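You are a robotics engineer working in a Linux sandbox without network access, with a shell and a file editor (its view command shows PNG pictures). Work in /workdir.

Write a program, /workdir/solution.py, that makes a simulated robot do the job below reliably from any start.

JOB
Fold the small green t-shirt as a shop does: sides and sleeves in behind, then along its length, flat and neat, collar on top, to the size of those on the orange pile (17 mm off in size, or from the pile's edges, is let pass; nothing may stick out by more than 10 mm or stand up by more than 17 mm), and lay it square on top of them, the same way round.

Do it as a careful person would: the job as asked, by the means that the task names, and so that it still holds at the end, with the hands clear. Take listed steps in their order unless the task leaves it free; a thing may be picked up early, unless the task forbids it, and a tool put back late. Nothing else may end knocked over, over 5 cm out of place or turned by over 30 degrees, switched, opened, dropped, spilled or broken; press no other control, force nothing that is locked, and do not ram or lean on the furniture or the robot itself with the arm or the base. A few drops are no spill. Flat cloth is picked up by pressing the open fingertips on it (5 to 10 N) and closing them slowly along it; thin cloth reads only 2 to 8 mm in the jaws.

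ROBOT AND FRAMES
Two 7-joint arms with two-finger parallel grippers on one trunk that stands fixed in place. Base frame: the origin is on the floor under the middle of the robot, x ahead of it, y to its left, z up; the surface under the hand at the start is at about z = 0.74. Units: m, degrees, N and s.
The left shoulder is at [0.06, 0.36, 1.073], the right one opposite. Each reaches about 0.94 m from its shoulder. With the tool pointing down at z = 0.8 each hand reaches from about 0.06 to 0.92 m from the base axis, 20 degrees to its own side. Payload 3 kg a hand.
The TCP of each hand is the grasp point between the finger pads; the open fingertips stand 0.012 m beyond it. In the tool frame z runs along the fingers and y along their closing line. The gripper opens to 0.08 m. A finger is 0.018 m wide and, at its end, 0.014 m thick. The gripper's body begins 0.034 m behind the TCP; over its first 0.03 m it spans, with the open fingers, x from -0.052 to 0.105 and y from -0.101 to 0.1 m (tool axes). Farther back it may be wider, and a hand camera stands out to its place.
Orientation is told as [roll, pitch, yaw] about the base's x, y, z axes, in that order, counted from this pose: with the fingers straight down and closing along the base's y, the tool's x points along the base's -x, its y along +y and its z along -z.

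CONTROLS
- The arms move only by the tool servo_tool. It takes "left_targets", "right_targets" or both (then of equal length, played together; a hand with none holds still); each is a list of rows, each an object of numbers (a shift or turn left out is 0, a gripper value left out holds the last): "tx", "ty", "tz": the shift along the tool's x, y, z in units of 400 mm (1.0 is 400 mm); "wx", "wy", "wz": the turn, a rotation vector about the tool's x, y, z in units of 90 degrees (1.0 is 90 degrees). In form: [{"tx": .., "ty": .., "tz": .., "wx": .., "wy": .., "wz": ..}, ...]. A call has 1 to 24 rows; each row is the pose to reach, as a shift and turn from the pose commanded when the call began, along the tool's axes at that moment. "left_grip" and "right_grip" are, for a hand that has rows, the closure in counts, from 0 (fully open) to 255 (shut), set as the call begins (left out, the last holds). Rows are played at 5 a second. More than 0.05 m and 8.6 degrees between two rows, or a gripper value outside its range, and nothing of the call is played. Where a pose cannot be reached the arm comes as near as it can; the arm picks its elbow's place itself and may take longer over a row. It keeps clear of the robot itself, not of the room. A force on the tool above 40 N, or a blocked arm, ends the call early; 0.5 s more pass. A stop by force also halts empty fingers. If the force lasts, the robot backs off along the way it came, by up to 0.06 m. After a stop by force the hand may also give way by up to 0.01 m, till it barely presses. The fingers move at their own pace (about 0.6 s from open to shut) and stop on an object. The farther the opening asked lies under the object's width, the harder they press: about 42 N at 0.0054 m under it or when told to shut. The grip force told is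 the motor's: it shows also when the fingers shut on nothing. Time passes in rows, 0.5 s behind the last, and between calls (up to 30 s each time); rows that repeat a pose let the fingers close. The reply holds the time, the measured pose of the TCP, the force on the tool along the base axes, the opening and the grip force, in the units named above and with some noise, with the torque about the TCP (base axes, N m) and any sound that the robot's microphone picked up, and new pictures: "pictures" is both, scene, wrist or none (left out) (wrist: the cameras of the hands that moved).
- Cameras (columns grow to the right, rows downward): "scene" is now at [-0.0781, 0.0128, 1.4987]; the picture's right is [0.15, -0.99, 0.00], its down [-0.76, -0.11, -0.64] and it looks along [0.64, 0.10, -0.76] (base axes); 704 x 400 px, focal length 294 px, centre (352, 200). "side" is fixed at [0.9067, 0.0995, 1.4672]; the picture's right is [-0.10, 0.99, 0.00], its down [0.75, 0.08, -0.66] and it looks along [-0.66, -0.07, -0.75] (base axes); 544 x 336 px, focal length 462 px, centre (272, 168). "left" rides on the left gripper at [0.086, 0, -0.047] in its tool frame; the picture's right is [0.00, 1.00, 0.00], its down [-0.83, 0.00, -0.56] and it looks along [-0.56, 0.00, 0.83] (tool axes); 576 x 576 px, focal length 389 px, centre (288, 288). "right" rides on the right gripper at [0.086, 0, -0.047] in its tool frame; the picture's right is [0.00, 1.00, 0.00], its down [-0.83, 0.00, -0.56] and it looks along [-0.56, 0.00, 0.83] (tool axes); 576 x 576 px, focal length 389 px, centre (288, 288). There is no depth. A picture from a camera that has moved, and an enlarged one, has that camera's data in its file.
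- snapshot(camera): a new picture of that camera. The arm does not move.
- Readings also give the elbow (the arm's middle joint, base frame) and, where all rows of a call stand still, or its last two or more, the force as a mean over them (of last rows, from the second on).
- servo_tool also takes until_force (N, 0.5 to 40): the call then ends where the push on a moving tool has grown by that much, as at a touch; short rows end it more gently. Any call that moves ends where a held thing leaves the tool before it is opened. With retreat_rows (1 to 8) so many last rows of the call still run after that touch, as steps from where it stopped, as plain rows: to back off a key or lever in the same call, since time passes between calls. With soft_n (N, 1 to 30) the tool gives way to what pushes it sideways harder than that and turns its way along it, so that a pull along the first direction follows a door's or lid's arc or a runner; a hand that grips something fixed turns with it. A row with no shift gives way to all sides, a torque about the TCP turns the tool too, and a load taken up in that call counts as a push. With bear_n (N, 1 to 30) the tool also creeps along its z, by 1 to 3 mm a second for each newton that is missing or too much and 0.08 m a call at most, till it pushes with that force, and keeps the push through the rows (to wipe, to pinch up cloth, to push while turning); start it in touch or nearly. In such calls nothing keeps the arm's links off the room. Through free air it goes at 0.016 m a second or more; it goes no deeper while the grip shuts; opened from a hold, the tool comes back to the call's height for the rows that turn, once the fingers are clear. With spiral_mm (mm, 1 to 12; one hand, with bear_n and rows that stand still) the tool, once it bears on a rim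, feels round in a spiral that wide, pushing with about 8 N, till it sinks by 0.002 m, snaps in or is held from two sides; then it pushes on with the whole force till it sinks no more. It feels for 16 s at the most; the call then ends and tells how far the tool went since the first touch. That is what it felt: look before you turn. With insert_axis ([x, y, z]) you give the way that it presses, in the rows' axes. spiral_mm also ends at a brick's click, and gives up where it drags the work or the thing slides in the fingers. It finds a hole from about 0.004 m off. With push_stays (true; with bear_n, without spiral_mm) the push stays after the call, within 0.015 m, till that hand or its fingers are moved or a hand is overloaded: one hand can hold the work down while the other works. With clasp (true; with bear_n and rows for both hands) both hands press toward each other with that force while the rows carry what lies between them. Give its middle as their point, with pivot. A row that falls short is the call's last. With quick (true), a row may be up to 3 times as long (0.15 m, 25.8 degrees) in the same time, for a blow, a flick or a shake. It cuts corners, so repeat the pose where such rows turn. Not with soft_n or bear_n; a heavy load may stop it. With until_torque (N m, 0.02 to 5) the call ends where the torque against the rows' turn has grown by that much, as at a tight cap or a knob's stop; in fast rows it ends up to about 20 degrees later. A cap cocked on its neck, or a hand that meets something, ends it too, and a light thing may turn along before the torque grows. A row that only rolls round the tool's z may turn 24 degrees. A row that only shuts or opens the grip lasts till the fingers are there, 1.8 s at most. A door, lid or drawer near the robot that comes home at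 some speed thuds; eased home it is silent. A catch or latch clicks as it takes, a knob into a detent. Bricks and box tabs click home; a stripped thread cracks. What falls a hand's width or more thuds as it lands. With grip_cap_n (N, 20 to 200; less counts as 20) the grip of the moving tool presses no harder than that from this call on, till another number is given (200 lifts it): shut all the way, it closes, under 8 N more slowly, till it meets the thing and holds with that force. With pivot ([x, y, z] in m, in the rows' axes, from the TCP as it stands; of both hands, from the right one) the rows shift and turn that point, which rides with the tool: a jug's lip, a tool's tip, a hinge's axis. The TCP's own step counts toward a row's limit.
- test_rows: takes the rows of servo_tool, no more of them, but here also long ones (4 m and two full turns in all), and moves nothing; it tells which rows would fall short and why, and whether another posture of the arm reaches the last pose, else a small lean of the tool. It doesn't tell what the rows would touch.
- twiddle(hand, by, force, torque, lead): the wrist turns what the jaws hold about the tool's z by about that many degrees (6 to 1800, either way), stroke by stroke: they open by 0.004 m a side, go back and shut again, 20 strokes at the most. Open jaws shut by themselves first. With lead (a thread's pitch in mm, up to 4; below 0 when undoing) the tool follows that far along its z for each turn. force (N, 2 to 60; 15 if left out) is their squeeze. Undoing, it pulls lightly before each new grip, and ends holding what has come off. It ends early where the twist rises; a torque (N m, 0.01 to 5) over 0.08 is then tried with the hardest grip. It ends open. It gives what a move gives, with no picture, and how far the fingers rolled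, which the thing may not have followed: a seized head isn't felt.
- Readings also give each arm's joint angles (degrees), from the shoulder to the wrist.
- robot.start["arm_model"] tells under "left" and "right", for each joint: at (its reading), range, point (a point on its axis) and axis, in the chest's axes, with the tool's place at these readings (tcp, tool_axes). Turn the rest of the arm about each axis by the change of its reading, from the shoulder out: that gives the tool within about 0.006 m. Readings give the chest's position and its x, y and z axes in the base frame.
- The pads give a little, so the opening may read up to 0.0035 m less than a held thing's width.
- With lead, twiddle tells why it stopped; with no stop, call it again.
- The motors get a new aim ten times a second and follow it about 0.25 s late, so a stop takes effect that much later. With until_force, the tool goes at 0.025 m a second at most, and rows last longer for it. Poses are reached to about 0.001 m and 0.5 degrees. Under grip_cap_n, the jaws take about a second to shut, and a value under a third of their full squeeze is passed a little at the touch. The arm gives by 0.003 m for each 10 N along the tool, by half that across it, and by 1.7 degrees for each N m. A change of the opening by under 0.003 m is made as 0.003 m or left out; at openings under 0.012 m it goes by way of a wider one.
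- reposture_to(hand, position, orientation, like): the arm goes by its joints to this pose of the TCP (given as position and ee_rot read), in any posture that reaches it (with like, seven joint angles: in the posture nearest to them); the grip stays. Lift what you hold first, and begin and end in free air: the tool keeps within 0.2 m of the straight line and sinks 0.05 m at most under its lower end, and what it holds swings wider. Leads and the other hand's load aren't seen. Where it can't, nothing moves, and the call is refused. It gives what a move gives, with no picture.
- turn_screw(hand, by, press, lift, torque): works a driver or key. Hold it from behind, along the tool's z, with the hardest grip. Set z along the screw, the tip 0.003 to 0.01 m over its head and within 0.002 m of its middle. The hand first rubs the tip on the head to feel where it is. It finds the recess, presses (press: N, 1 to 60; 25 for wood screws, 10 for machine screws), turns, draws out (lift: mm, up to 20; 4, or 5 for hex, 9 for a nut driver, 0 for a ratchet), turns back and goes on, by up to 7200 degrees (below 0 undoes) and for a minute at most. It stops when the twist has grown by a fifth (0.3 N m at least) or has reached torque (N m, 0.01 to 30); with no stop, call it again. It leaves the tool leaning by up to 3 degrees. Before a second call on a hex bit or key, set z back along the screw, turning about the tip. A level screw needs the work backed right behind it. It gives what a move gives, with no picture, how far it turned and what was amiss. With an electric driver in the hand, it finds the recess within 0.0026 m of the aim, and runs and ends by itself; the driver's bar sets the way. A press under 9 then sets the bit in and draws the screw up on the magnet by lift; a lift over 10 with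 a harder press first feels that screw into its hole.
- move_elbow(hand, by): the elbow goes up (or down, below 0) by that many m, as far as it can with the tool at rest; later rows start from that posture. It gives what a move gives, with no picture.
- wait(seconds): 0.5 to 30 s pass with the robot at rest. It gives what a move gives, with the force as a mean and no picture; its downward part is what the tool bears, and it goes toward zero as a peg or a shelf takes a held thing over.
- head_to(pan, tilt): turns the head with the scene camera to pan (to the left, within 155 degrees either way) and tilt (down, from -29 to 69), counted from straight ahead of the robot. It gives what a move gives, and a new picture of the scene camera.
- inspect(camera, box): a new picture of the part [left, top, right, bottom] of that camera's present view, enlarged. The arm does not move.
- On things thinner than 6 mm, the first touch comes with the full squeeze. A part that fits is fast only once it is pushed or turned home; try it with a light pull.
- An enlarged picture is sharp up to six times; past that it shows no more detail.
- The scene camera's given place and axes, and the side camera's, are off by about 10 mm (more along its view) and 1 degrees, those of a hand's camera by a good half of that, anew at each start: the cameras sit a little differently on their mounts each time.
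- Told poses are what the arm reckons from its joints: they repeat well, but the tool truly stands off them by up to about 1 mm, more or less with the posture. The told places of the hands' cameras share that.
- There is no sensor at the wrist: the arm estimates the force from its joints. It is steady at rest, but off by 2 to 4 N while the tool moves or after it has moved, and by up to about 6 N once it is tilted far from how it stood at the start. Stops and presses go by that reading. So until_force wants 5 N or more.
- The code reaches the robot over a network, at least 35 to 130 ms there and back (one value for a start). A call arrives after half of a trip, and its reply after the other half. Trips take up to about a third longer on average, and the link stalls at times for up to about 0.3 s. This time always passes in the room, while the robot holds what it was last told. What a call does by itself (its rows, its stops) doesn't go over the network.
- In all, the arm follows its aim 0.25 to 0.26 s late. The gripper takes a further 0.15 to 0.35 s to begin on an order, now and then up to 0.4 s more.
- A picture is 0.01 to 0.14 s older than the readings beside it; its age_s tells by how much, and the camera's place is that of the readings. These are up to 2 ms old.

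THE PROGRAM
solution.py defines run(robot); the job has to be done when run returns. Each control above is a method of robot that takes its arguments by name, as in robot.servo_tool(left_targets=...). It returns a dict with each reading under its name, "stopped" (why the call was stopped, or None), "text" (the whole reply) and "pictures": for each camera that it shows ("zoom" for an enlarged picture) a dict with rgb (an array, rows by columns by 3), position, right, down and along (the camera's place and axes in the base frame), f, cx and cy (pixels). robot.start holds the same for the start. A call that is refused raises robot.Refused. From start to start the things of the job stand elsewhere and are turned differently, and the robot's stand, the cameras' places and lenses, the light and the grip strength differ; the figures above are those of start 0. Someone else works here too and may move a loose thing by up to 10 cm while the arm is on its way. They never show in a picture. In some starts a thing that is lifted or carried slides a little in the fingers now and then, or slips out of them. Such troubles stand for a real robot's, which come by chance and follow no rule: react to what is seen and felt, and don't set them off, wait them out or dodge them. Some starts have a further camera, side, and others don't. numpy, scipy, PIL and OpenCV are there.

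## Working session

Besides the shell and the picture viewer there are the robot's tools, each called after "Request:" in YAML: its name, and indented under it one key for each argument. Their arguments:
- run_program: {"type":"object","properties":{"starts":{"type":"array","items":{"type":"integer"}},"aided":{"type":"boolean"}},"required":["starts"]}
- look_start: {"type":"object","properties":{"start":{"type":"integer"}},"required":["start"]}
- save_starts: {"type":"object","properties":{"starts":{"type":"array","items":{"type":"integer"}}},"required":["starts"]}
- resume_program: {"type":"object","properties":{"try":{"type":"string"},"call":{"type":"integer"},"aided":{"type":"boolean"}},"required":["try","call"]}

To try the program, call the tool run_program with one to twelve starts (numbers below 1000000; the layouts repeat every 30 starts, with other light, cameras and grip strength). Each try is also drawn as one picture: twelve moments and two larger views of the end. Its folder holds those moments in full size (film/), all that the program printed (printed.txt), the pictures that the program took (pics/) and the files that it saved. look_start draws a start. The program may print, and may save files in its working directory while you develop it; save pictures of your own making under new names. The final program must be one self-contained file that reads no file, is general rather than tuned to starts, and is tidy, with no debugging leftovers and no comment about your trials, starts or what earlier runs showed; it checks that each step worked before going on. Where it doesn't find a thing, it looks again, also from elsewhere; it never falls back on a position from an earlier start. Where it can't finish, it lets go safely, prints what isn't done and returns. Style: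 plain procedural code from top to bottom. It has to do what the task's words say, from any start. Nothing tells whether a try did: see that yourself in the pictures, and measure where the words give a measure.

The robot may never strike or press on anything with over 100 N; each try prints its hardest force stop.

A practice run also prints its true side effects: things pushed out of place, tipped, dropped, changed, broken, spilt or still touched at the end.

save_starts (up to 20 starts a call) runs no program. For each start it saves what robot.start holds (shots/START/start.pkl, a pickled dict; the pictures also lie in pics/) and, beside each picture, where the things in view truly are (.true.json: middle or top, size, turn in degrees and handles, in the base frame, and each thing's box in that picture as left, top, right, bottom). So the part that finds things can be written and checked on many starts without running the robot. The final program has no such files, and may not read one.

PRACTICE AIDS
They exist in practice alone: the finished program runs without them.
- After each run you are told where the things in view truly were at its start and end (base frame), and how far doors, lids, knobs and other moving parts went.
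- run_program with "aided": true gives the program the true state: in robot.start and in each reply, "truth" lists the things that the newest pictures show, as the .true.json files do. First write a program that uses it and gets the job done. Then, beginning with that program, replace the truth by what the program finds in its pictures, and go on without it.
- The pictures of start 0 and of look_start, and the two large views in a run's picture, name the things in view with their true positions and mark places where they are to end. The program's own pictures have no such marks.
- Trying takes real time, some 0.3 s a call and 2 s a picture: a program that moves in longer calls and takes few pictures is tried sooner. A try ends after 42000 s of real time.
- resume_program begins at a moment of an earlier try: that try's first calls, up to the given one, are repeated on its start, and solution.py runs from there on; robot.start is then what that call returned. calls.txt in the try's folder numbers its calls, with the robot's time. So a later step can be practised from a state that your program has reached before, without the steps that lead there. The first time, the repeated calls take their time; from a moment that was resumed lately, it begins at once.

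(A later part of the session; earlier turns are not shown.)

```bash
cd /workdir && cat src/p4*.py src/p5*.py src/p6*.py
```

```text
# ---------------------------------------------------------------- reading the shirt's outline

def shirt_model():
    return even_points(np.vstack([HALF_OUTLINE, HALF_OUTLINE[-2:0:-1] * [-1, 1]]))


def matches(shirt, model, normals, turn, shift, within):
    """For model points placed by a turn and a shift: the nearest outline points and which of them fit."""
    distance, nearest = cKDTree(shirt["points"]).query(as_points(turn * model + shift))
    aligned = np.real(as_complex(shirt["normals"])[nearest] * np.conj(turn * normals)) > 0.8
    return nearest, aligned * np.exp(-0.5 * (distance / within) ** 4)


def fit_outline(shirt, weight):
    """Lays the flat shirt's outline on the seen one so that the weighted parts fit best.

    Gives the collar's place, the u and v axes, how well each model point fits and the weighted mean of that.
    """
    model, normals = (as_complex(part) for part in shirt_model())
    seen = as_complex(shirt["points"])
    used = np.flatnonzero(weight)
    at_model, at_seen = (grid.ravel() for grid in np.meshgrid(used[::4], np.arange(0, len(seen), 2)))
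    around = np.array([[-20], [-10], [0], [10], [20]])
    ours, theirs = model[(at_model + around) % len(model)], seen[(at_seen + around) % len(seen)]
    turn = ((theirs - theirs.mean(0)) * np.conj(ours - ours.mean(0))).sum(0)
    turn /= np.maximum(np.abs(turn), 1e-12)
    shift = theirs.mean(0) - turn * ours.mean(0)
    alike = np.argsort(np.abs(turn * ours + shift - theirs).max(0))[:4000]
    turn, shift, few = turn[alike, None], shift[alike, None], used[::4]
    scores = matches(shirt, model[few], normals[few], turn, shift, 0.012)[1] @ weight[few]
    fits = []
    for best in np.argsort(-scores)[:25]:
        t, s = turn[best, 0], shift[best, 0]
        for within in (0.015, 0.012, 0.01, 0.01, 0.008, 0.008):
            nearest, fit = matches(shirt, model, normals, t, s, within)
            share = fit * weight / max(fit @ weight, 1e-9)
            t = np.exp(1j * np.angle(share @ ((seen[nearest] - share @ seen[nearest]) * np.conj(model - share @ model))))
            s = share @ seen[nearest] - t * (share @ model)
        fit = matches(shirt, model, normals, t, s, 0.009)[1]
        fits.append({"collar": as_points(s), "u": as_points(t), "v": as_points(1j * t), "fit": fit,
                     "score": fit @ weight / weight.sum()})
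    return max(fits, key=lambda found: found["score"])


def read_outline(shirt):
    """Fits the whole shirt, its hem end and its collar end to the seen outline."""
    u, v = np.abs(shirt_model()[0]).T
    body = 1.0 * ((u < 0.135) | (v > 0.2))
    hem = (v > LENGTH - 0.08) * np.where(u > 0.11, 1.0, 0.5)
    top = (v < 0.2) * np.where(u < 0.075, 2.5, np.where(u < 0.135, 1.0, 0.3))
    return fit_outline(shirt, body), fit_outline(shirt, hem), fit_outline(shirt, top)


def on_shirt(frame, u, v):
    return frame["collar"] + u * frame["u"] + v * frame["v"]


def edge_from(patch, place, way, lane=0.008, reach=0.05):
    """How far it is from a place to the outline, going one way along a narrow lane."""
    ahead, aside = (patch["points"] - place) @ way, (patch["points"] - place) @ left_of(way)
    met = (np.abs(aside) < lane) & (np.abs(ahead) < reach) & (patch["normals"] @ way > 0)
    if not met.any():
        raise Setback("an edge of the shirt is not where it was expected")
    return np.median(ahead[met])


# ---------------------------------------------------------------- taking hold of cloth and putting it down

def pinch_pose(hand, place, way, yaw_wanted, scoop=0.0, lean_wanted=0, floor=TABLE, sweep=(0, 0)):
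    """The pose that pinches at a place, closing as nearly along a way as the arm's reach allows, and what that costs."""
    best, least = None, np.inf
    for twist in sorted(range(-90, 91, 15), key=abs):
        for yaw in heading(way) + twist + np.array([-450, -270, -90, 90, 270]):
            for lean in sorted(range(-32, 33, 4), key=abs):
                cost = abs(twist) + abs(lean - lean_wanted) + 0.1 * abs(yaw - yaw_wanted)
                if cost < least and -195 < yaw * SIDE[hand] < 45:
                    pose = make_pose(place, floor + 0.016, yaw, lean * toward(yaw) - scoop * toward(heading(way) + twist))
                    if all(reaches(hand, low) and reaches(hand, shifted(low, up=0.06)) and headroom(low) > 0.005
                           for low in (pose, shifted(pose, sweep))):
                        best, least = pose, cost
    return best, least


def pinch(poses, opening, least_width, floor=TABLE):
    """Presses the open fingertips on the cloth and shuts them; each hand has to get least_width of it."""
    if any(pose is None for pose in poses.values()):
        raise Setback("the cloth lies out of reach")
    onto_table = max(0, *(table_edge(pose[1]) + 0.008 + opening / 2 * abs(toward(pose[3])[1]) - pose[0] for pose in poses.values()))
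    at_height = lambda z: {hand: shifted(pose, (onto_table, 0), z - pose[2]) for hand, pose in poses.items()}
    holding = [hand for hand in HANDS if hand not in poses and holds(hand)]
    if holding:
        move(at_height(floor + 0.14), step=0.08, turn=18, opening=opening, quick=True)
        move(at_height(floor + 0.07))
    else:
        travel(at_height(floor + 0.07), opening)
    move(at_height(TABLE + 0.02), step=0.01, until_force=10)
    stay(poses, hold=2, bear_n=7)
    stay(poses, opening=0, bear_n=7)
    if not all(holds(hand) for hand in poses):
        stay(poses, hold=3, bear_n=7)
    widths = [world["reading"][hand + "_grip_width"] for hand in poses]
    trace("pinch", widths)
    if min(widths) < least_width:
        stay(poses, opening=opening)
        move({hand: shifted(pose_of(hand), up=0.07) for hand in poses})
        raise Missed("the fingers caught too little cloth")


def holds(hand):
    return 0.001 < world["reading"][hand + "_grip_width"] < 0.015


def carry(paths, step=0.045, **options):
    move({hand: [leaned(hand, pose) for pose in path] for hand, path in paths.items()}, step=step, **options)
    if not all(holds(hand) for hand in paths):
        raise Setback("the cloth slipped out of the fingers")


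def let_go(hands, wipe, opening=0.02):
    """Opens the fingers a little and wipes them off the cloth, as far as there is room, which leaves the pinched spot flat."""
    stay(hands, opening=opening)
    for part in (1.0, 0.5, 0.0):
        paths = {hand: [leaned(hand, shifted(pose_of(hand), part * np.array(wipe), up)) for up in (0, 0.06)] for hand in hands}
        if all(headroom(path[0]) > 0.004 for path in paths.values()):
            break
    try:
        move(paths, step=0.03)
    except FellShort:
        park()


def splay(span):
    """How far hands that work this close together lean their wrists apart."""
    return np.clip(200 * (0.2 - span), 0, 16)


def pinch_pair(spots, opening, least_width, scoop=0.0):
    """Pinches two spots, each a place and a closing way, with the hands side by side."""
    spots = sorted(spots, key=lambda spot: -spot[0][1])
    line = spots[0][0] - spots[1][0]
    pinch({hand: pinch_pose(hand, *spot, heading(line) - 90 - 90 * SIDE[hand], scoop, splay(np.linalg.norm(line)))[0]
           for hand, spot in zip(HANDS, spots)}, opening, least_width)
    return pair_grasp()


def pair_grasp():
    """How the two hands hold the cloth: their middle, span, the way they face and their yaws counted from that."""
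    left, right = pose_of("left"), pose_of("right")
    facing = heading(left - right) - 90
    return {"middle": (left + right)[:2] / 2, "span": np.linalg.norm((left - right)[:2]), "facing": facing,
            "left": left[3] - facing, "right": right[3] - facing}


def carry_pair(grasp, waypoints, **options):
    """Carries with both hands through waypoints, each the hands' middle, their height and the way they face."""
    paths = {hand: [] for hand in HANDS}
    for middle, z, facing in waypoints:
        for hand in HANDS:
            outward = SIDE[hand] * toward(facing + 90)
            paths[hand].append(make_pose(middle + grasp["span"] / 2 * outward, z, facing + grasp[hand], -splay(grasp["span"]) * outward))
    carry(paths, **options)


def pull_taut(grasp, waypoint, most):
    """Moves the hands apart till the cloth between them pulls, and gives the grasp as it then is."""
    carry_pair(dict(grasp, span=grasp["span"] + most), [waypoint], step=0.005, until_force=5)
    taut = pair_grasp()
    trace("span", grasp["span"], taut["span"])
    return dict(grasp, middle=taut["middle"], facing=taut["facing"], span=grasp["span"] + 0.9 * (taut["span"] - grasp["span"]) - 0.003)


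def laying_path(end, way, length, drag, floor, facing, last=0.019):
    """Waypoints that bring hanging cloth down along a way so that it lies straight, with the hands at end."""
    return [(end - back * way, floor + up, facing) for back, up in (
        (length + drag, length + 0.04), (length + drag - 0.01, length - 0.02), (0.095, last + 0.04), (0.035, last + 0.006), (0, last))]


def put_down_and_clear():
    """Lowers whatever is still held onto the table, lets it go and raises the hands."""
    holding = [hand for hand in HANDS if holds(hand)]
    try:
        if holding and max(pose_of(hand)[2] for hand in holding) > TABLE + 0.06:
            park([hand for hand in HANDS if hand not in holding])
            shift = work_middle() - np.mean([pose_of(hand)[:2] for hand in holding], axis=0)
            move({hand: [leaned(hand, make_pose(pose_of(hand)[:2] + shift, z, pose_of(hand)[3]))
                         for z in (max(pose_of(hand)[2], TABLE + 0.15), TABLE + 0.07)] for hand in holding})
    except Setback as setback:
        print(f"While putting the shirt down: {setback}.")
    for clearing in (lambda: stay(HANDS, opening=0.04), park):
        try:
            clearing()
        except Setback as setback:
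            print(f"While clearing the hands: {setback}.")


# ---------------------------------------------------------------- spreading the shirt out

def work_line():
    """Where the spread shirt's hem is to lie: near the robot, with room for a finger before it and the sleeves clear of the pile."""
    y = max(0.05, pile_corners(world["pile"])[:, 1].max() + 0.273)
    return np.array([max(0.42, table_edge(y) + np.interp(table_edge(y), (0.45, 0.5), (0.045, 0.025))), y])


def work_middle():
    return work_line() + [0.17, 0]


def lift_to(grasp, waypoint):
    place, z, _ = waypoint
    carry_pair(grasp, [(grasp["middle"], max(TABLE + 0.1, pose_of("left")[2]), grasp["facing"]),
                       ((grasp["middle"] + place) / 2, z + 0.03, 0), (place, z + 0.01, 0), waypoint], hold=2)


def lay_toward_robot(grasp, length, drag, farthest, wipe, stretch=0.0):
    """Lifts what both hands hold till it hangs and lays it out towards the robot."""
    end, way = work_line() + [0.03, 0], np.array([-1.0, 0])
    path = laying_path(end, way, min(length, farthest - end[0]), drag, TABLE, 0)
    if stretch:
        above = (work_middle(), TABLE + length + 0.03, 0)
        lift_to(grasp, above)
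        grasp = pull_taut(grasp, above, stretch)
    lift_to(grasp, (path[0][0], TABLE + length + 0.03, 0))
    carry_pair(grasp, [(path[0][0], TABLE + length - 0.01, 0)] + path[1:])
    let_go(HANDS, wipe * way)


def farthest_hem():
    """How far out a hem may lie for both hands to pinch its corners with upright fingers."""
    return 0.06 + np.sqrt(0.765 ** 2 - (0.21 + work_line()[1]) ** 2)


def shake_out(shirt, choice):
    """Hangs the shirt from one tip, takes its lowest end with the other hand and lays it down stretched between them."""
    spokes = shirt["points"] - shirt["middle"]
    length = np.linalg.norm(spokes, axis=1)
    tips = np.flatnonzero(length == np.max([np.roll(length, k) for k in range(-20, 21)], axis=0))
    tips = sorted(tips, key=lambda tip: 0.3 * spokes[tip, 1] - length[tip])
    poses = [pinch_pose("right", shirt["points"][tip] - 0.014 * unit(spokes[tip]), unit(spokes[tip]), 0)[0] for tip in tips
             if shirt["points"][tip, 0] > table_edge(shirt["points"][tip, 1]) + 0.02]
    poses = [pose for pose in poses if pose is not None]
    if not poses:
        return take_to_middle(shirt)
    hold_by_tip_and_tail(poses[choice % len(poses)])


def take_to_middle(shirt):
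    """Lifts the shirt by its nearest spot that lies well on the table or on the pile, and puts it down at the work place."""
    depth = cv2.distanceTransform(shirt["mask"].astype(np.uint8), cv2.DIST_L2, 5) * CELL
    spots = MAP_ORIGIN + np.argwhere(depth > min(0.03, 0.8 * depth.max())) * CELL
    outside = outside_pile(spots)
    awkward = ((outside > -0.04) & (outside < 0.05)) | (spots[:, 0] < table_edge(spots[:, 1]) + 0.03)
    best = (np.linalg.norm(spots - work_middle(), axis=1) + awkward).argmin()
    hand, floor = "left" if spots[best, 1] > -0.12 else "right", TABLE + PILE_HEIGHT * (outside[best] < 0)
    pinch({hand: pinch_pose(hand, spots[best], toward(90), 0, floor=floor)[0]}, 0.04, 0.001, floor)
    yaw = pose_of(hand)[3]
    carry({hand: [shifted(pose_of(hand), up=0.33)] + [make_pose(work_middle(), TABLE + up, yaw) for up in (0.4, 0.07)]})
    let_go([hand], (0, 0), 0.05)


def hold_by_tip_and_tail(tip):
    pinch({"right": tip}, 0.04, 0.001)
    x, y = work_line() + [0.12, 0]
    y = min(y + 0.12, np.sqrt(0.8 ** 2 - (x - 0.06) ** 2) - 0.36)
    carry({"right": [shifted(pose_of("right"), up=0.1)] + [make_pose((x, y + aside), TABLE + up, 0) for aside, up in (
        (-0.15, 0.3), (0, 0.53), (-0.03, 0.40), (-0.37, 0.21))]})
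    move({"left": viewpoint("left", (x, y - 0.06), 0.36)}, step=0.08, turn=18, quick=True)
    tail = shirt_in(photograph("left"), TABLE + 0.008)
    if not tail:
        raise Setback("the hanging end of the shirt is not to be seen")
    end = tail["points"][tail["points"][:, 1].argmax()]
    if np.linalg.norm(end - pose_of("right")[:2]) < 0.24:
        raise Setback("the shirt still hangs in a bundle")
    way = unit(end - tail["points"][np.linalg.norm(tail["points"] - end, axis=1) < 0.05].mean(axis=0))
    trace("tail", end, way)
    pinch({"left": pinch_pose("left", end - 0.012 * way, way, 0)[0]}, 0.04, 0.001)
    grasp = dict(pair_grasp(), span=0.36)
    grasp["right"] = 0.0
    carry_pair(grasp, [(work_middle(), TABLE + 0.36, 0)])
    lay_toward_robot(pull_taut(grasp, (work_middle(), TABLE + 0.36, 0), 0.18), 0.31, 0.05, farthest_hem() + 0.07, 0.02)


def hold_by_shoulders(shirt, frame):
    """Hangs the shirt from above its side seams and trails its hem over the table, which lays the hem flat."""
    spots = []
    for side in (1, -1):
        way = unit(0.5 * side * frame["u"] - frame["v"])
        place = on_shirt(frame, 0.148 * side, 0.066)
        spots.append((place + (edge_from(shirt, place, way) - 0.014) * way, way))
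    grasp = pinch_pair(spots, 0.04, 0.0019)
    grasp["span"] += 0.008
    y = work_line()[1]
    end = np.array([max(0.335 + y / 3, table_edge(y) - 0.06), y])
    path = [(end + [back, 0], TABLE + up, 0) for back, up in ((0.46, 0.385), (0.37, 0.335), (0.07, 0.06), (0, 0.025))]
    back = table_edge(y) + 0.06 - end[0]
    if back > 0:
        path += [(end + [back / 2, 0], TABLE + 0.03 + back / 3, 0), (end + [back, 0], TABLE + 0.035, 0)]
    lift_to(grasp, path[0])
    carry_pair(grasp, path[1:])
    let_go(HANDS, (-0.015, 0))


def hem_corner(shirt, frame, side, half_width=HALF_WIDTH):
    """The seen corner of the hem on one side."""
    inside = on_shirt(frame, side * (half_width - 0.022), LENGTH - 0.022)
    return inside + sum(way * edge_from(shirt, inside, way) for way in (side * frame["u"], frame["v"]))


def hold_by_hem(shirt, frame):
    """Hangs the shirt from the corners of its hem and lays it out with the hem towards the robot."""
    spots = [(hem_corner(shirt, frame, side) - 0.015 * side * frame["u"] - 0.014 * frame["v"], frame["v"]) for side in (1, -1)]
    lay_toward_robot(pinch_pair(spots, 0.04, 0.0017, scoop=3), 0.40, 0.045, 0.9, 0.04, stretch=0.03)


def side_paths(places, trails, outward):
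    """For each hand its pinch on a side of the shirt and its way after it. The hand at the hem leans back, to pass under the other arm."""
    plans = []
    for hands in (HANDS, HANDS[::-1]):
        for far_yaw in (0, -180 * SIDE[hands[0]]):
            paths, cost = {}, abs(far_yaw) / 20
            for hand, place, trail, yaw, lean in zip(hands, places, trails, (far_yaw, 0), (0, 20)):
                pose, strain = pinch_pose(hand, place, outward, yaw, lean_wanted=lean)
                if pose is not None:
                    paths[hand] = [pose] + [leaned(hand, make_pose(*step, pose[3], pose[4:])) for step in trail]
                    cost += strain + 0.7 * np.linalg.norm((paths[hand][-1] - pose)[4:]) + 200 * (headroom(paths[hand][-1]) < 0.004)
            if len(paths) == 2:
                plans.append((cost, paths))
    plans = [paths for _, paths in sorted(plans, key=lambda plan: plan[0])]
    if not plans:
        raise Setback("a side of the shirt lies out of reach")
    approach = lambda hand, pose: [leaned(hand, shifted(pose, (0, 0.12 * SIDE[hand]), 0.13)), shifted(pose, up=0.06)]
    return next((paths for paths in plans if all_in_reach({hand: approach(hand, path[0]) + path for hand, path in paths.items()})), plans[0])


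def carry_side(places, trails, outward):
    """Pinches a side of the shirt at two places, takes them along their trails and lets go."""
    paths = side_paths(places, trails, outward)
    pinch({hand: path[0] for hand, path in paths.items()}, 0.04, 0.0015)
    carry({hand: path[1:] for hand, path in paths.items()}, step=0.035)
    let_go(HANDS, -0.035 * outward)


def turn_over(shirt, frame):
    """Lifts the flat shirt by its right side and lays it down towards the left, as one turns a page."""
    left = frame["u"]
    places = [on_shirt(frame, -0.14, max(0.11, frame["collar"][0] - 0.73)), hem_corner(shirt, frame, -1) + 0.016 * (left - frame["v"])]
    trails = [[(place, TABLE + 0.1), (place, TABLE + 0.42)]
              + [step[:2] for step in laying_path(place + 0.31 * left, left, 0.31, 0.02, TABLE, 0)] for place in places]
    carry_side(places, trails, -left)


def sleeve_reach(shirt, frame, side):
    return np.max(side * (shirt["points"] - frame["collar"]) @ frame["u"])


def brush_sleeve(frame, side):
    """Holds the shirt down with one hand and strokes a sleeve outward with the other, so high that only raised cloth is met."""
    hand = "left" if side > 0 else "right"
    other, way = OTHER[hand], side * frame["u"] + frame["v"] / 3
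    holder = pinch_pose(other, on_shirt(frame, -0.09 * side, 0.17), frame["v"], 90 * side)[0]
    for length in (0.14, 0.12, 0.1):
        stroke = pinch_pose(hand, on_shirt(frame, 0.255 * side, 0.157) - length * way, left_of(way), -90 * side, sweep=length * way)[0]
        if stroke is not None:
            break
    if holder is None or stroke is None:
        raise Missed("a sleeve lies out of reach")
    travel({hand: shifted(stroke, up=0.06), other: shifted(holder, up=0.06)}, 0.03)
    move({other: shifted(holder, up=0.004)}, step=0.01, until_force=10)
    stay([other], hold=2, bear_n=7, push_stays=True)
    stroke[2] = TOUCH + 0.007 + 0.0001 * np.linalg.norm(stroke[4:])
    move({hand: [stroke, shifted(stroke, length * way)]}, step=0.015)
    move({name: shifted(pose_of(name), up=0.06) for name in HANDS}, step=0.03)


def spread_out():
    """Works the shirt open till it lies flat and face down with its hem towards the robot."""
    last, shakes, turns, hem_holds, brushed_at = None, 0, 0, 0, {}
    for _ in range(24):
        shirt = find_shirt(work_middle() + [0.04, 0])
        body, hem, top = read_outline(shirt)
        body["u"] = body["u"] * np.sign(body["u"][1])
        straight = body["v"][0] < -0.95 and np.linalg.norm(on_shirt(body, 0, LENGTH) - work_line()) < 0.06
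        face_up = straight and shirt["front_up"] and body["score"] > 0.75
        face_down = straight and not shirt["front_up"] and body["score"] > 0.9 - 0.02 * hem_holds
        hem_shows = hem["score"] > (0.72 if last == "shoulders" and hem["v"][0] > 0.9 else 0.8)
        sleeves = {side: sleeve_reach(shirt, body, side) for side in (1, -1)}
        # A cuff that is tucked under does not yield to brushing; it ends up inside the fold.
        brushed_at = {side: reach for side, reach in brushed_at.items() if sleeves[side] < 0.228}
        to_brush = [side for side in sleeves if brushed_at.get(side, 0) + 0.025 < sleeves[side] < 0.228]
        trace("look", last, body["score"], hem["score"], top["score"], shirt["front_up"], shirt["area"], list(sleeves.values()))
        try:
            if face_up and turns < 2:
                last, turns, hem_holds, brushed_at = "side", turns + 1, 0, {}
                turn_over(shirt, body)
            elif face_down and to_brush and last != "side":
                last, brushed_at[to_brush[0]] = "brush", sleeves[to_brush[0]]
                brush_sleeve(body, to_brush[0])
            elif face_down and min(sleeves.values()) > 0.175:
                return
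            elif hem_shows and not face_up and hem_holds < 4 and (last != "hem" or body["score"] > 0.7):
                last, hem_holds = "hem", hem_holds + 1
                hold_by_hem(shirt, hem)
            elif top["score"] > 0.75 and not face_up and last != "shoulders":
                last, hem_holds, brushed_at = "shoulders", 0, {}
                hold_by_shoulders(shirt, top)
            else:
                last, shakes, turns, hem_holds, brushed_at = "ends", shakes + 1, 0, 0, {}
                shake_out(shirt, (shakes - 1) // 2)
        except Setback as setback:
            print(f"Spreading the shirt: {setback}.")
            last = None if isinstance(setback, Missed) else last
            put_down_and_clear()
    raise Setback("the shirt would not lie flat")
```

```bash
cd /workdir && cat src/p7*.py src/p8*.py
```

```text
# ---------------------------------------------------------------- folding

def insist(amount, fault, kind=0):
    """Gives up this attempt if a fault, of a kind as in FAULTS, is greater than is allowed now."""
    if amount > world["allowed"][kind]:
        raise Setback(f"the shirt {fault} by {1000 * amount:.0f} mm")


def arc(start, end, end_z, height):
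    """Places and heights on the arc that turns cloth over from start to end."""
    return [(start + (end - start) * (1 - np.cos(angle)) / 2, TOUCH + 0.005 + (end_z - TOUCH - 0.005) * angle / np.pi + height * np.sin(angle))
            for angle in np.linspace(0, np.pi, 9)[1:]]


def read_face_down(folded_side=0):
    """The spread shirt's outline and its axes, with u towards the robot's left."""
    shirt = find_shirt(work_line() + [0.21, 0])
    u, v = shirt_model()[0].T
    frame = fit_outline(shirt, 1.0 * ((np.abs(u) < 0.135) | (v > 0.2)) * (u * folded_side < 0.07))
    if frame["score"] < 0.6 or frame["v"][0] > -0.85:
        raise Setback("the shirt no longer lies straight")
    return shirt, dict(frame, u=frame["u"] * np.sign(frame["u"][1]))


def fold_side(side, other_done):
    """Takes the sleeve's end and the hem's corner of one side (+1 is the left) and folds that side onto the back."""
    shirt, frame = read_face_down(-side * other_done)
    outward, width = side * frame["u"], world["pile"]["size"][1] - WIDTH_GAIN
    across, along = (shirt["points"] - frame["collar"]) @ outward, (shirt["points"] - frame["collar"]) @ frame["v"]
    sleeve = (along > 0.095) & (along < 0.15) & (across > 0.12)
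    if not sleeve.any():
        raise Setback("a sleeve is not where it was expected")
    sleeve_v = np.clip(along[sleeve][across[sleeve].argmax()] + 0.012, 0.115, 0.14)
    sleeve_u = np.median(across[sleeve & (np.abs(along - sleeve_v) < 0.008)]) - 0.014
    corner = hem_corner(shirt, frame, side) - frame["collar"]
    takes = [(sleeve_u, sleeve_v, width, SLEEVE_ALLOWANCE[other_done], TOUCH + 0.016 + 0.004 * other_done),
             (corner @ outward - 0.014, corner @ frame["v"] - 0.018, width - TAPER, HEM_ALLOWANCE, TOUCH + 0.011)]
    places, trails = [], []
    for u, v, wanted, allowance, z in takes:
        line = wanted / 2
        if other_done:
            line = wanted - edge_from(shirt, on_shirt(frame, 0, min(v, LENGTH - 0.04)), -outward, reach=0.15)
        places.append(on_shirt(frame, side * u, v))
        end = on_shirt(frame, side * (2 * line - u + allowance), v)
        trails.append(arc(places[-1], end, z, 0.42 * np.linalg.norm(end - places[-1])))
        trace("fold", side, u, v, line)
    carry_side(places, trails, outward)


def side_line(patch, start, way, outward, distances):
    """A straight line through the outline beside a run of places: a point on it and its way."""
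    places = [start + distance * way for distance in distances]
    edge = np.array([place + outward * edge_from(patch, place, outward, reach=0.16) for place in places])
    line = cv2.fitLine(edge.astype(np.float32), cv2.DIST_L2, 0, 0.01, 0.01).ravel().astype(float)
    return line[2:], line[:2] * np.sign(line[:2] @ way)


def read_strip():
    """Measures the shirt with both sides folded in: its outline, its axes and its width at the hem."""
    strip = find_shirt(work_line() + [0.21, 0], TABLE + 0.008)
    down = np.linalg.eigh(np.cov(np.argwhere(strip["mask"]).T))[1][:, 1]
    down *= -np.sign(down[0])
    aside = -left_of(down)
    along = (strip["points"] - strip["middle"]) @ down
    collar = strip["middle"] + along.min() * down
    edges = np.array([[edge_from(strip, collar + v * down, side * aside, reach=0.16) for side in (1, -1)] for v in (0.07, 0.13, 0.22, 0.3, 0.39)])
    widths = edges.sum(axis=1)
    trace("strip", widths, np.ptp(along), down)
    insist(abs(widths[:3].max() + WIDTH_GAIN - world["pile"]["size"][1]) - 0.003, "is off the pile's width with its sides folded in")
    return strip, {"collar": collar, "u": aside, "v": down}, widths[-1]


def fold_length():
    """Takes the hem's two corners and lays them on the shoulders."""
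    strip, frame, hem_width = read_strip()
    corners = [hem_corner(strip, frame, side, hem_width / 2) for side in (1, -1)]
    middle = np.mean(corners, axis=0)
    spots = [(corner + unit(middle - corner) * min(0.014, np.linalg.norm(middle - corner) - 0.056) - 0.016 * frame["v"], frame["v"])
             for corner in corners]
    grasp = pinch_pair(spots, 0.052, 0.002, scoop=8)
    hem = (grasp["middle"] - frame["collar"]) @ frame["v"]
    farthest = 0.06 + np.sqrt(0.85 ** 2 - (0.29 + frame["collar"][1]) ** 2)
    pull = max(0.012, frame["collar"][0] - farthest) * frame["v"]
    end = on_shirt(frame, 0, 2 * world["pile"]["size"][0] - hem + LENGTH_ALLOWANCE) + pull
    facing = heading(-frame["v"])
    path = [(grasp["middle"] + pull, TOUCH + 0.02, facing)] + [(*step, facing) for step in arc(grasp["middle"] + pull, end, TOUCH + 0.026, 0.14)[1:]]
    carry_pair(grasp, path, step=0.04)
    let_go(HANDS, -0.035 * frame["v"])
    return frame["collar"] + pull + 0.11 * frame["v"], -frame["v"]


def read_packet(guess, way, floor=TABLE):
    """Measures the folded shirt whose collar points about that way: middle, way, size and the two corners of its fold."""
    patch = find_shirt(guess, floor + 0.012, 0.44)
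    box = cv2.boxPoints(cv2.minAreaRect((patch["points"] * 1000).astype(np.float32))) / 1000
    way = max((unit(box[k] - box[k - 1]) for k in range(4)), key=lambda side: side @ way)
    aside = left_of(way)
    fold, fold_way = side_line(patch, patch["middle"], aside, -way, np.arange(-0.06, 0.061, 0.015))
    sides = [side_line(patch, fold, way, side * aside, np.arange(0.025, 0.11, 0.015)) for side in (1, -1)]
    corners = [fold + fold_way * ((place - fold) @ left_of(run)) / (fold_way @ left_of(run)) for place, run in sides]
    size = np.ptp(patch["points"] @ np.array([way, aside]).T, axis=0)
    trace("packet", box.mean(axis=0), heading(way), size, corners)
    return dict(patch, middle=box.mean(axis=0), way=way, size=size, corners=corners)


def turn_packet(packet):
    """Presses the open fingers on the packet and slides it round till its collar points the other way from the pile's."""
    turn = wrap(180 * (world["pile"]["way"][0] > 0) - heading(packet["way"]), -90)
    y = max(work_line()[1], np.clip(world["pile"]["middle"][0] - 0.64, 0.11, 0.15))
    goal = np.array([max(0.5, table_edge(y) + 0.125), y])
    if abs(turn) < 20:
        return packet
    start = make_pose(packet["middle"] - 0.01 * packet["way"], TABLE + 0.08, heading(packet["way"]))
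    travel({"left": start})
    move({"left": shifted(start, up=-0.055)}, step=0.01, until_force=8)
    stay(["left"], hold=3, bear_n=6)
    move({"left": make_pose(goal, pose_of("left")[2], start[3] + 1.04 * turn)}, turn=7, bear_n=6)
    move({"left": shifted(pose_of("left"), up=0.08)}, step=0.03)
    return read_packet(goal, toward(heading(packet["way"]) + turn))


# ---------------------------------------------------------------- the pile

def in_pile_axes(pile, places):
    return (places - pile["middle"]) @ np.array([pile["way"], left_of(pile["way"])]).T


def outside_pile(places):
    return (np.abs(in_pile_axes(world["pile"], places)) - world["pile"]["size"] / 2).max(axis=1)


def pile_corners(pile):
    return pile["middle"] + np.array([[1, 1], [1, -1], [-1, -1], [-1, 1]]) * pile["size"] / 2 @ np.array([pile["way"], left_of(pile["way"])])


def pile_in(picture, covered):
    """The pile's middle, size (length, width) and the way its collar points: the collar's end has the sloping corners."""
    colours = colour_map(picture, TABLE + PILE_HEIGHT + (0.008 if covered else -0.006))
    patch = biggest_patch(colours["orange"] | covered * (colours["green"] | colours["yellow"]), colours["seen"])
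    if not patch or not 0.02 < patch["area"] < 0.075:
        return None
    box = cv2.boxPoints(cv2.minAreaRect((patch["points"] * 1000).astype(np.float32))) / 1000
    middle, way = box.mean(axis=0), unit(max(box[1] - box[0], box[2] - box[1], key=np.linalg.norm))
    bare = np.linalg.norm(box[:, None] - patch["points"], axis=2).min(axis=1)
    if (world["pile"]["way"] if world["pile"] else (bare - bare.mean()) @ box) @ way < 0:
        way = -way
    size = np.ptp(box @ np.array([way, left_of(way)]).T, axis=0) + 2 * PILE_RIM
    trace("pile", middle, heading(way), size, bare, patch["whole"])
    return {"middle": middle, "way": way, "size": world["pile"]["size"] if world["pile"] else size, "whole": patch["whole"]}


def find_pile(covered=False):
    guess = world["pile"]["middle"] if world["pile"] else (0.62, -0.33)
    world["pile"] = search("orange pile", lambda picture: pile_in(picture, covered), guess, 0.5)
    return world["pile"]


def pushed(pile, side, turn, length):
    """Where a push on one side (its inward way in degrees from the collar's) takes the pile, step by step."""
    steps, middle = [pile], pile["middle"]
    for part in np.arange(0.5, 6) / 6:
        middle = middle + length / 6 * toward(heading(pile["way"]) + side + part * turn)
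        steps.append(dict(pile, middle=middle, way=toward(heading(pile["way"]) + (part + 1 / 12) * turn)))
    return steps


def pushing_pose(hand, pile, side, gap=0.0):
    """Both fingertips at one side of the pile, the hand leaning back from it and, at arm's length, a little towards its shoulder."""
    inward = toward(heading(pile["way"]) + side)
    half = pile["size"][int(side % 180 != 0)] / 2
    pose = make_pose(pile["middle"] - (half + 0.011 + gap) * inward, TOUCH + 0.005, wrap(heading(inward) + 180, -25 * SIDE[hand]), 30 * inward)
    arm = wrist_of(hand, pose) - SHOULDER[hand]
    tilt = np.clip(300 * (np.linalg.norm(arm) - WRIST_FAR), 0, 9)
    return pose + [0, 0, 0.0007 * tilt, 0, *(tilt * np.sign(arm[:2] @ left_of(inward)) * left_of(inward))]


def can_push(hand, steps, side):
    path = [pushing_pose(hand, steps[0], side, 0.025)] + [pushing_pose(hand, step, side) for step in steps]
    return np.ptp([pose[3] for pose in path]) < 90 and all(reaches(hand, pose, WRIST_FAR + 0.02) for pose in path)


def plan_push(pile, cost, undoable):
    """The hand, the side and the steps of the push that lowers the cost most; if undoable, one that can be pushed back."""
    most_bend = 180 if undoable else 220
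    plans = [(side, pushed(pile, side, bend * length, length), 0.05 * length + 0.00002 * abs(bend) + 0.02 * (side % 180 == 0))
             for side in (90, -90, 0, 180) for bend in np.arange(-most_bend, most_bend + 1, 20) for length in np.arange(0.02, 0.36, 0.01)]
    for side, steps, _ in sorted(plans, key=lambda plan: cost(plan[1][-1]) + plan[2]):
        if cost(steps[-1]) > cost(pile) - 0.005:
            continue
        from_edge = [(corners[:, 0] - table_edge(corners[:, 1])).min() for corners in map(pile_corners, steps)]
        hands = [hand for hand in HANDS[::-1] if min(from_edge) > min(0.005, from_edge[0] - 0.003) and can_push(hand, steps, side)]
        if hands and (not undoable or all(any(can_push(hand, [step], side + 180) for hand in HANDS) for step in steps[3:])):
            return hands[0], side, steps
    return None


def push(hand, side, steps, covered):
    """Sets the open fingers beside the pile, unless a last look shows that it has been moved, and pushes."""
    start = pushing_pose(hand, steps[0], side, 0.025)
    travel({hand: leaned(hand, shifted(start, up=0.22))})
    again = pile_in(photograph(hand), covered)
    if again and again["whole"] and np.linalg.norm(again["middle"] - steps[0]["middle"]) > 0.025:
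        return
    move({hand: shifted(start, up=0.08)})
    if not move({hand: start}, step=0.01, until_force=10)["stopped"]:
        world.update(touched=True, pile=None)
        try:
            move({hand: [pushing_pose(hand, step, side) for step in steps]}, step=0.012, turn=3)
        except Setback as setback:
            print(f"While sliding the pile: {setback}.")
        world["pile"] = min(steps, key=lambda step: np.linalg.norm((pushing_pose(hand, step, side) - pose_of(hand))[:2]))
    back = shifted(pose_of(hand), -0.03 * unit(pose_of(hand)[4:]))
    move({hand: [back, shifted(back, up=0.1)]}, step=0.02)


def slide_pile(cost, good_enough, covered, undoable):
    """Pushes the pile along the table till its cost is small enough."""
    for pushes in range(7):
        expected = world["pile"]
        pile = find_pile(covered)
        if not world["touched"] and np.linalg.norm(pile["middle"] - expected["middle"]) > 0.025:
            world["home"] = pile
        plan = cost(pile) > good_enough and pushes < 6 and plan_push(pile, cost, undoable)
        if not plan:
            return cost(pile)
        trace("push", *plan[:2], plan[2][-1]["middle"], heading(plan[2][-1]["way"]), cost(plan[2][-1]))
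        push(*plan, covered)


def fetching_cost(pile, packet):
    """How far the pile lies out of the left hand's reach, or too close to the packet."""
    corners = pile_corners(pile)
    far_left = np.linalg.norm(corners[0 if pile["way"][0] > 0 else 2] - SHOULDER["left"][:2])
    return max(0, far_left - 0.84) + 2 * max(0, corners[:, 1].max() + 0.07 - packet["points"][:, 1].min())


def distance_from_home(pile):
    home = world["home"]
    return np.hypot(np.linalg.norm(pile["middle"] - home["middle"]), 0.0016 * wrap(heading(pile["way"]) - heading(home["way"])))


def fetch_pile(packet):
    if slide_pile(lambda pile: fetching_cost(pile, packet), 0.025, False, True) > 0.05:
        raise Setback("the pile would not slide into both hands' reach")


def return_pile(covered):
    if slide_pile(distance_from_home, 0.022, covered, False) > 0.048:
        raise Setback("the pile would not slide back to its place")


def lay_on_pile(packet, pile):
    """Takes the face-down packet by the corners of its fold and lays it on the pile, which turns it front up."""
    middle = np.mean(packet["corners"], axis=0)
    spots = [(corner + 0.015 * unit(middle - corner) + 0.014 * packet["way"], -packet["way"]) for corner in packet["corners"]]
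    grasp = pinch_pair(spots, 0.045, 0.004)
    world["touched"] = True
    top, length = TABLE + PILE_HEIGHT, pile["size"][0]
    facing = wrap(heading(pile["way"]) * 2) / 2
    end = pile["middle"] - ((packet["size"][0] + LENGTH_GAIN) / 2 - RELEASE_INSET) * pile["way"]
    path = laying_path(end, -pile["way"], length - 0.023, 0.005, top, facing, last=0.03)
    carry_pair(grasp, [(grasp["middle"] + 0.03 * packet["way"], TABLE + 0.12, grasp["facing"]),
                       (grasp["middle"] + 0.1 * packet["way"], top + length + 0.03, grasp["facing"])], step=0.035)
    grasp["span"] += 0.004
    carry_pair(grasp, [(path[0][0], top + length + 0.03, facing)], step=0.035, hold=4)
    carry_pair(grasp, path[1:], step=0.025)
    let_go(HANDS, -0.04 * pile["way"], 0.03)


# ---------------------------------------------------------------- checking the laid shirt

def misfit(shirt, pile):
    """How far a folded shirt is off the pile's size or edges."""
    points = in_pile_axes(pile, shirt["points"])
    ends = np.array([-points.min(axis=0), points.max(axis=0)]) - pile["size"] / 2
    trace("ends", ends.T, ends.sum(axis=0))
    return max(np.abs(ends).max(), np.abs(ends.sum(axis=0)).max())


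def sticking_out(shirt):
    """How far lower layers show at the sides: the front's edge draws a dark groove on them."""
    depths, picture = np.arange(0.001, 0.03, 0.0005), shirt["picture"]
    normals = gaussian_filter1d(shirt["normals"], 4, axis=0, mode="wrap")
    pixels = to_pixels(picture, shirt["points"][:, None] - depths[:, None] * normals[:, None], shirt["z"])
    grey = map_coordinates(np.log(picture["rgb"].sum(axis=2) + 10.0), [pixels[..., 1], pixels[..., 0]], order=1)
    grey = gaussian_filter1d(gaussian_filter1d(grey, 1.5, axis=0, mode="wrap"), 1.5, axis=1)
    groove = grey_closing(grey, (1, 15), mode="nearest") - grey
    at_side = np.abs(normals @ left_of(shirt["way"])) > 0.85
    return median_filter(depths[groove.argmax(axis=1)] * (groove.max(axis=1) > 0.125) * at_side, 5, mode="wrap").max()


def height_map(pile):
    """Places on the laid shirt and their heights over the pile, from matching the weave in two pictures taken side by side."""
    pictures = [look_down("right", pile["middle"] + [0, aside], PILE_HEIGHT + 0.32) for aside in (0.05, -0.05)]
    along, across = np.meshgrid(np.arange(-0.08, 0.09, CELL), np.arange(-0.07, 0.07, CELL))
    places = pile["middle"] + along[..., None] * pile["way"] + across[..., None] * left_of(pile["way"])
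    greys = [np.log(picture["rgb"].sum(axis=2, dtype=np.float32) + 20) for picture in pictures]
    weaves = [blur(grey, 0.8) - blur(grey, 5) for grey in greys]
    heights, likeness = np.arange(0.005, 0.07, 0.0005), []
    for z in TABLE + PILE_HEIGHT + heights:
        one, two = (cv2.remap(weave, to_pixels(picture, places, z).astype(np.float32), None, cv2.INTER_LINEAR)
                    for weave, picture in zip(weaves, pictures))
        likeness.append(blur(one * two, 7) / np.sqrt(blur(one * one, 7) * blur(two * two, 7) + 1e-12))
    best = np.max(likeness, axis=0)
    neckline = (along > 0.062) & (np.abs(across) < 0.035)   # its edge runs from one viewpoint to the other and gives no depth
    sure = (best >= min(0.5, np.percentile(best, 70))) & ~neckline
    return places[sure], heights[np.argmax(likeness, axis=0)][sure]


def pat(places, way):
    poses = [pose for place in places if (pose := pinch_pose("right", place, way, 0, floor=TABLE + PILE_HEIGHT)[0]) is not None]
    if poses:
        travel({"right": shifted(poses[0], up=0.07)}, 0.03)
    for pose, following in zip(poses, poses[1:] + poses[-1:]):
        move({"right": shifted(pose, up=0.012)}, step=0.01, until_force=10)
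        stay(["right"], hold=4, bear_n=14)
        move({"right": [shifted(pose, up=0.055), shifted(following, up=0.055)]})


def flatten(pile):
    """Pats the laid shirt where its sleeves lie inside, then wherever it is highest; gives how far it still stands up."""
    places = [pile["middle"] + 0.045 * (pile["way"] + side * left_of(pile["way"])) for side in (-1, 0, 1)]
    for _ in range(3):
        pat(places, pile["way"])
        spots, heights = height_map(pile)
        highest = np.argsort(heights)[-len(heights) // 100]
        trace("top", heights[highest], np.median(heights), in_pile_axes(pile, spots[highest]))
        if heights[highest] < PILE_HEIGHT / 2 + AIMS[2]:
            break
        places = [spots[highest]]
    return heights[highest] - np.median(heights)


def shirt_on(pile):
    shirt = read_packet(pile["middle"], pile["way"], TABLE + PILE_HEIGHT)
    trace("beside", shirt["orange_beside"])
    if not shirt["front_up"] or shirt["orange_beside"] > 0.003 or np.linalg.norm(shirt["middle"] - pile["middle"]) > 0.05:
        raise Setback("the shirt does not cover the pile front up")
    return shirt


def finish_on(pile):
    """Flattens the shirt on the pile and gives the size of each of the FAULTS."""
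    shirt_on(pile)
    standing_up = flatten(pile)
    shirt = shirt_on(pile)
    faults = [misfit(shirt, pile), sticking_out(shirt), standing_up]
    trace("laid", faults)
    return faults
```

```bash
cd /workdir && cat src/p9*.py dev/tail.py dev/x7.py; ls tools; ls runs | tail -15
```

```text
# ---------------------------------------------------------------- the job

def persist(step, *arguments):
    """Does a step, and does it again from a new look where the fingers missed the cloth."""
    for _ in range(2):
        try:
            return step(*arguments)
        except Missed as missed:
            print(f"Trying again: {missed}.")
    return step(*arguments)


def clear_the_pile():
    """Takes the shirt away if it lies on the pile, and brings the pile to its place."""
    for _ in range(3):
        shirt = find_shirt(work_middle())
        if outside_pile(MAP_ORIGIN + np.argwhere(shirt["mask"]) * CELL).min() > 0:
            return return_pile(covered=False)
        take_to_middle(shirt)
    raise Setback("the shirt would not come off the pile")


def fold_and_lay():
    """One attempt, from however the shirt lies; gives the faults that it has on the pile."""
    spread_out()
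    persist(fold_side, 1, False)
    persist(fold_side, -1, True)
    packet = read_packet(*persist(fold_length))
    insist(np.abs(packet["size"] + [LENGTH_GAIN, WIDTH_GAIN / 2] - world["pile"]["size"]).max() - 0.005, "is folded off the pile's size")
    packet = turn_packet(packet)
    fetch_pile(packet)
    persist(lambda: lay_on_pile(read_packet(packet["middle"], packet["way"]), world["pile"]))
    faults = finish_on(world["pile"])
    for kind, amount in enumerate(faults):
        insist(amount, FAULTS[kind], kind)
    return faults


def run(robot):
    world.update(robot=robot, reading=robot.start, pile=None, touched=False, yaw=dict.fromkeys(HANDS, 0.0),
                 mount={hand: np.zeros(6) for hand in HANDS})
    try:
        find_table_edge()
        for hand in HANDS:
            calibrate(hand)
        world["home"] = find_pile()
    except Setback as setback:
        print(f"Not done: {setback}.")
        return put_down_and_clear()

    faults = None
    for attempt, allowed in enumerate([*np.linspace(AIMS, LIMITS, ATTEMPTS - 1), np.full(3, np.inf)]):
        world["allowed"] = allowed
        try:
            if attempt:
                persist(clear_the_pile)
            faults = fold_and_lay()
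            break
        except Setback as setback:
            print(f"This attempt is given up: {setback}.")
            put_down_and_clear()

    try:
        if faults is None:
            print("Not done: the shirt is not folded and on the pile.")
            clear_the_pile()
        else:
            for fault, amount, limit in zip(FAULTS, faults, LIMITS):
                if amount > limit:
                    print(f"Not done well: the shirt {fault} by {1000 * amount:.0f} mm.")
            return_pile(covered=True)
            shirt_on(world["pile"])
    except Setback as setback:
        print(f"Not done: {setback}.")
    put_down_and_clear()


# ================= development wrapper =================
import time as _time, pickle as _pickle, os as _os, builtins as _b, traceback as _tb
_D={'n':0,'t0':_time.time()}
def _fmt(a):
    if isinstance(a,(float,np.floating)): return '%.4g'%a if abs(a)>=1 else ('%.4f'%a).rstrip('0')
    if isinstance(a,(list,tuple,np.ndarray)): return '['+','.join(_fmt(x) for x in a)+']'
    return str(a)
def _log(*a):
    with open('log.txt','a') as f: _b.print(*[_fmt(x) for x in a],file=f)
def trace(*a): _log('#',_D['n'],*a)
def print(*a): _log('# PRINT',_D['n'],*a)
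def startno(): return int(_os.getcwd().split('start')[-1].split('_')[0])
class _Proxy:
    def __init__(s,r): s.r=r; s.start=r.start; s.Refused=r.Refused
    def __getattr__(s,name):
        def call(**kw):
            if name=='servo_tool' and _D.get('watch') and any(holds(h) for h in HANDS): kw.setdefault('pictures',_D['watch'])
            r=getattr(s.r,name)(**kw); _D['n']+=1
            import sys; f=sys._getframe(1); who=[]
            while f and len(who)<5: who.append(f.f_code.co_name); f=f.f_back
            q=r if 'left_position' in r else world['reading']
            _log('[%d]'%_D['n'],'t=%s w=%.0f'%(q['time'],_time.time()-_D['t0']),'<'.join(w for w in who if w not in('move','call','<lambda>')),*([f"{h[0]}:{_fmt(q[h+'_position'])}{_fmt(np.round(q[h+'_ee_rot']))} F{_fmt(np.round(q[h+'_ft_force']))} w{q[h+'_grip_width']}" for h in HANDS] if name!='snapshot' else []),'STOP '+str(r['stopped'])[:100] if r.get('stopped') else '')
            for ln in r['text'].split('\n'):
                if not ln.startswith(('time:','left_','right_','chest','head pan','taken')) and 'allow a turn' not in ln and ln.strip(): _log('    TXT',ln[:250])
            if 'left_joint angles' in r: _log('    q',np.round(r['left_joint angles']),np.round(r['right_joint angles']))
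            for t in r.get('truth') or []:
                if 'green' in t['name']: _log('    T green',t['own_corners'],'neck',t['neck'],'top',t['top_z'],'corners',np.array(t['corners'])[:,:2])
                elif 'orange' in t['name'] and name=='snapshot': _log('    T orange',t['centre'],t['yaw']+90)
            if r.get('pictures'):
                out={k:(v if k!='pictures' else {c:{a:(b if a!='rgb' else cv2.imencode('.jpg',b[...,::-1],[1,97])[1]) for a,b in p.items()} for c,p in v.items()}) for k,v in r.items()}
                out['world']={k:v for k,v in world.items() if k!='robot'}; out['who']=who
                _pickle.dump(out,open('r%03d.pkl'%_D['n'],'wb'))
            return r
        return call
def resume_from(robot,path,n):
    world.update(_pickle.load(open('/workdir/runs/%s/r%03d.pkl'%(path,n),'rb'))['world'],robot=robot); _D['n']=n
    world['reading']=robot.wait(seconds=0.5)
_run=run
def run(robot):
    try: (experiment if 'experiment' in globals() else _run)(_Proxy(robot))
    except Exception: _log('# EXC',_tb.format_exc())
    _log('# END')
_fl=fold_and_lay; _fs=find_shirt
def fold_and_lay():
    _D['att']=_D.get('att',0)+1; trace('attempt',_D['att'])
    return _fl()
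def find_shirt(*a,**k):
    if world['reading']['time']>CAP: raise RuntimeError('dev time cap')
    return _fs(*a,**k)
CAP=640
alllaid.py
at.sh
att.py
brief.py
brush.py
cal1.py
cuff.py
ed.py
fetchsim.py
flats.py
g.py
hemq.py
ik.py
laid.py
layseq.py
lenfold.py
lenfold2.py
lg.py
looks.py
mc.py
mont.py
off.py
peek.py
pushes.py
res.py
seq.py
sheet.py
stereo.py
stereo2.py
stereo3.py
tops.py
025_start168
025_start170
025_start171
026_start188
026_start193
026_start194
026_start197
026_start202
026_start203
026_start204
026_start205
026_start206
026_start207
026_start208
026_start209
```

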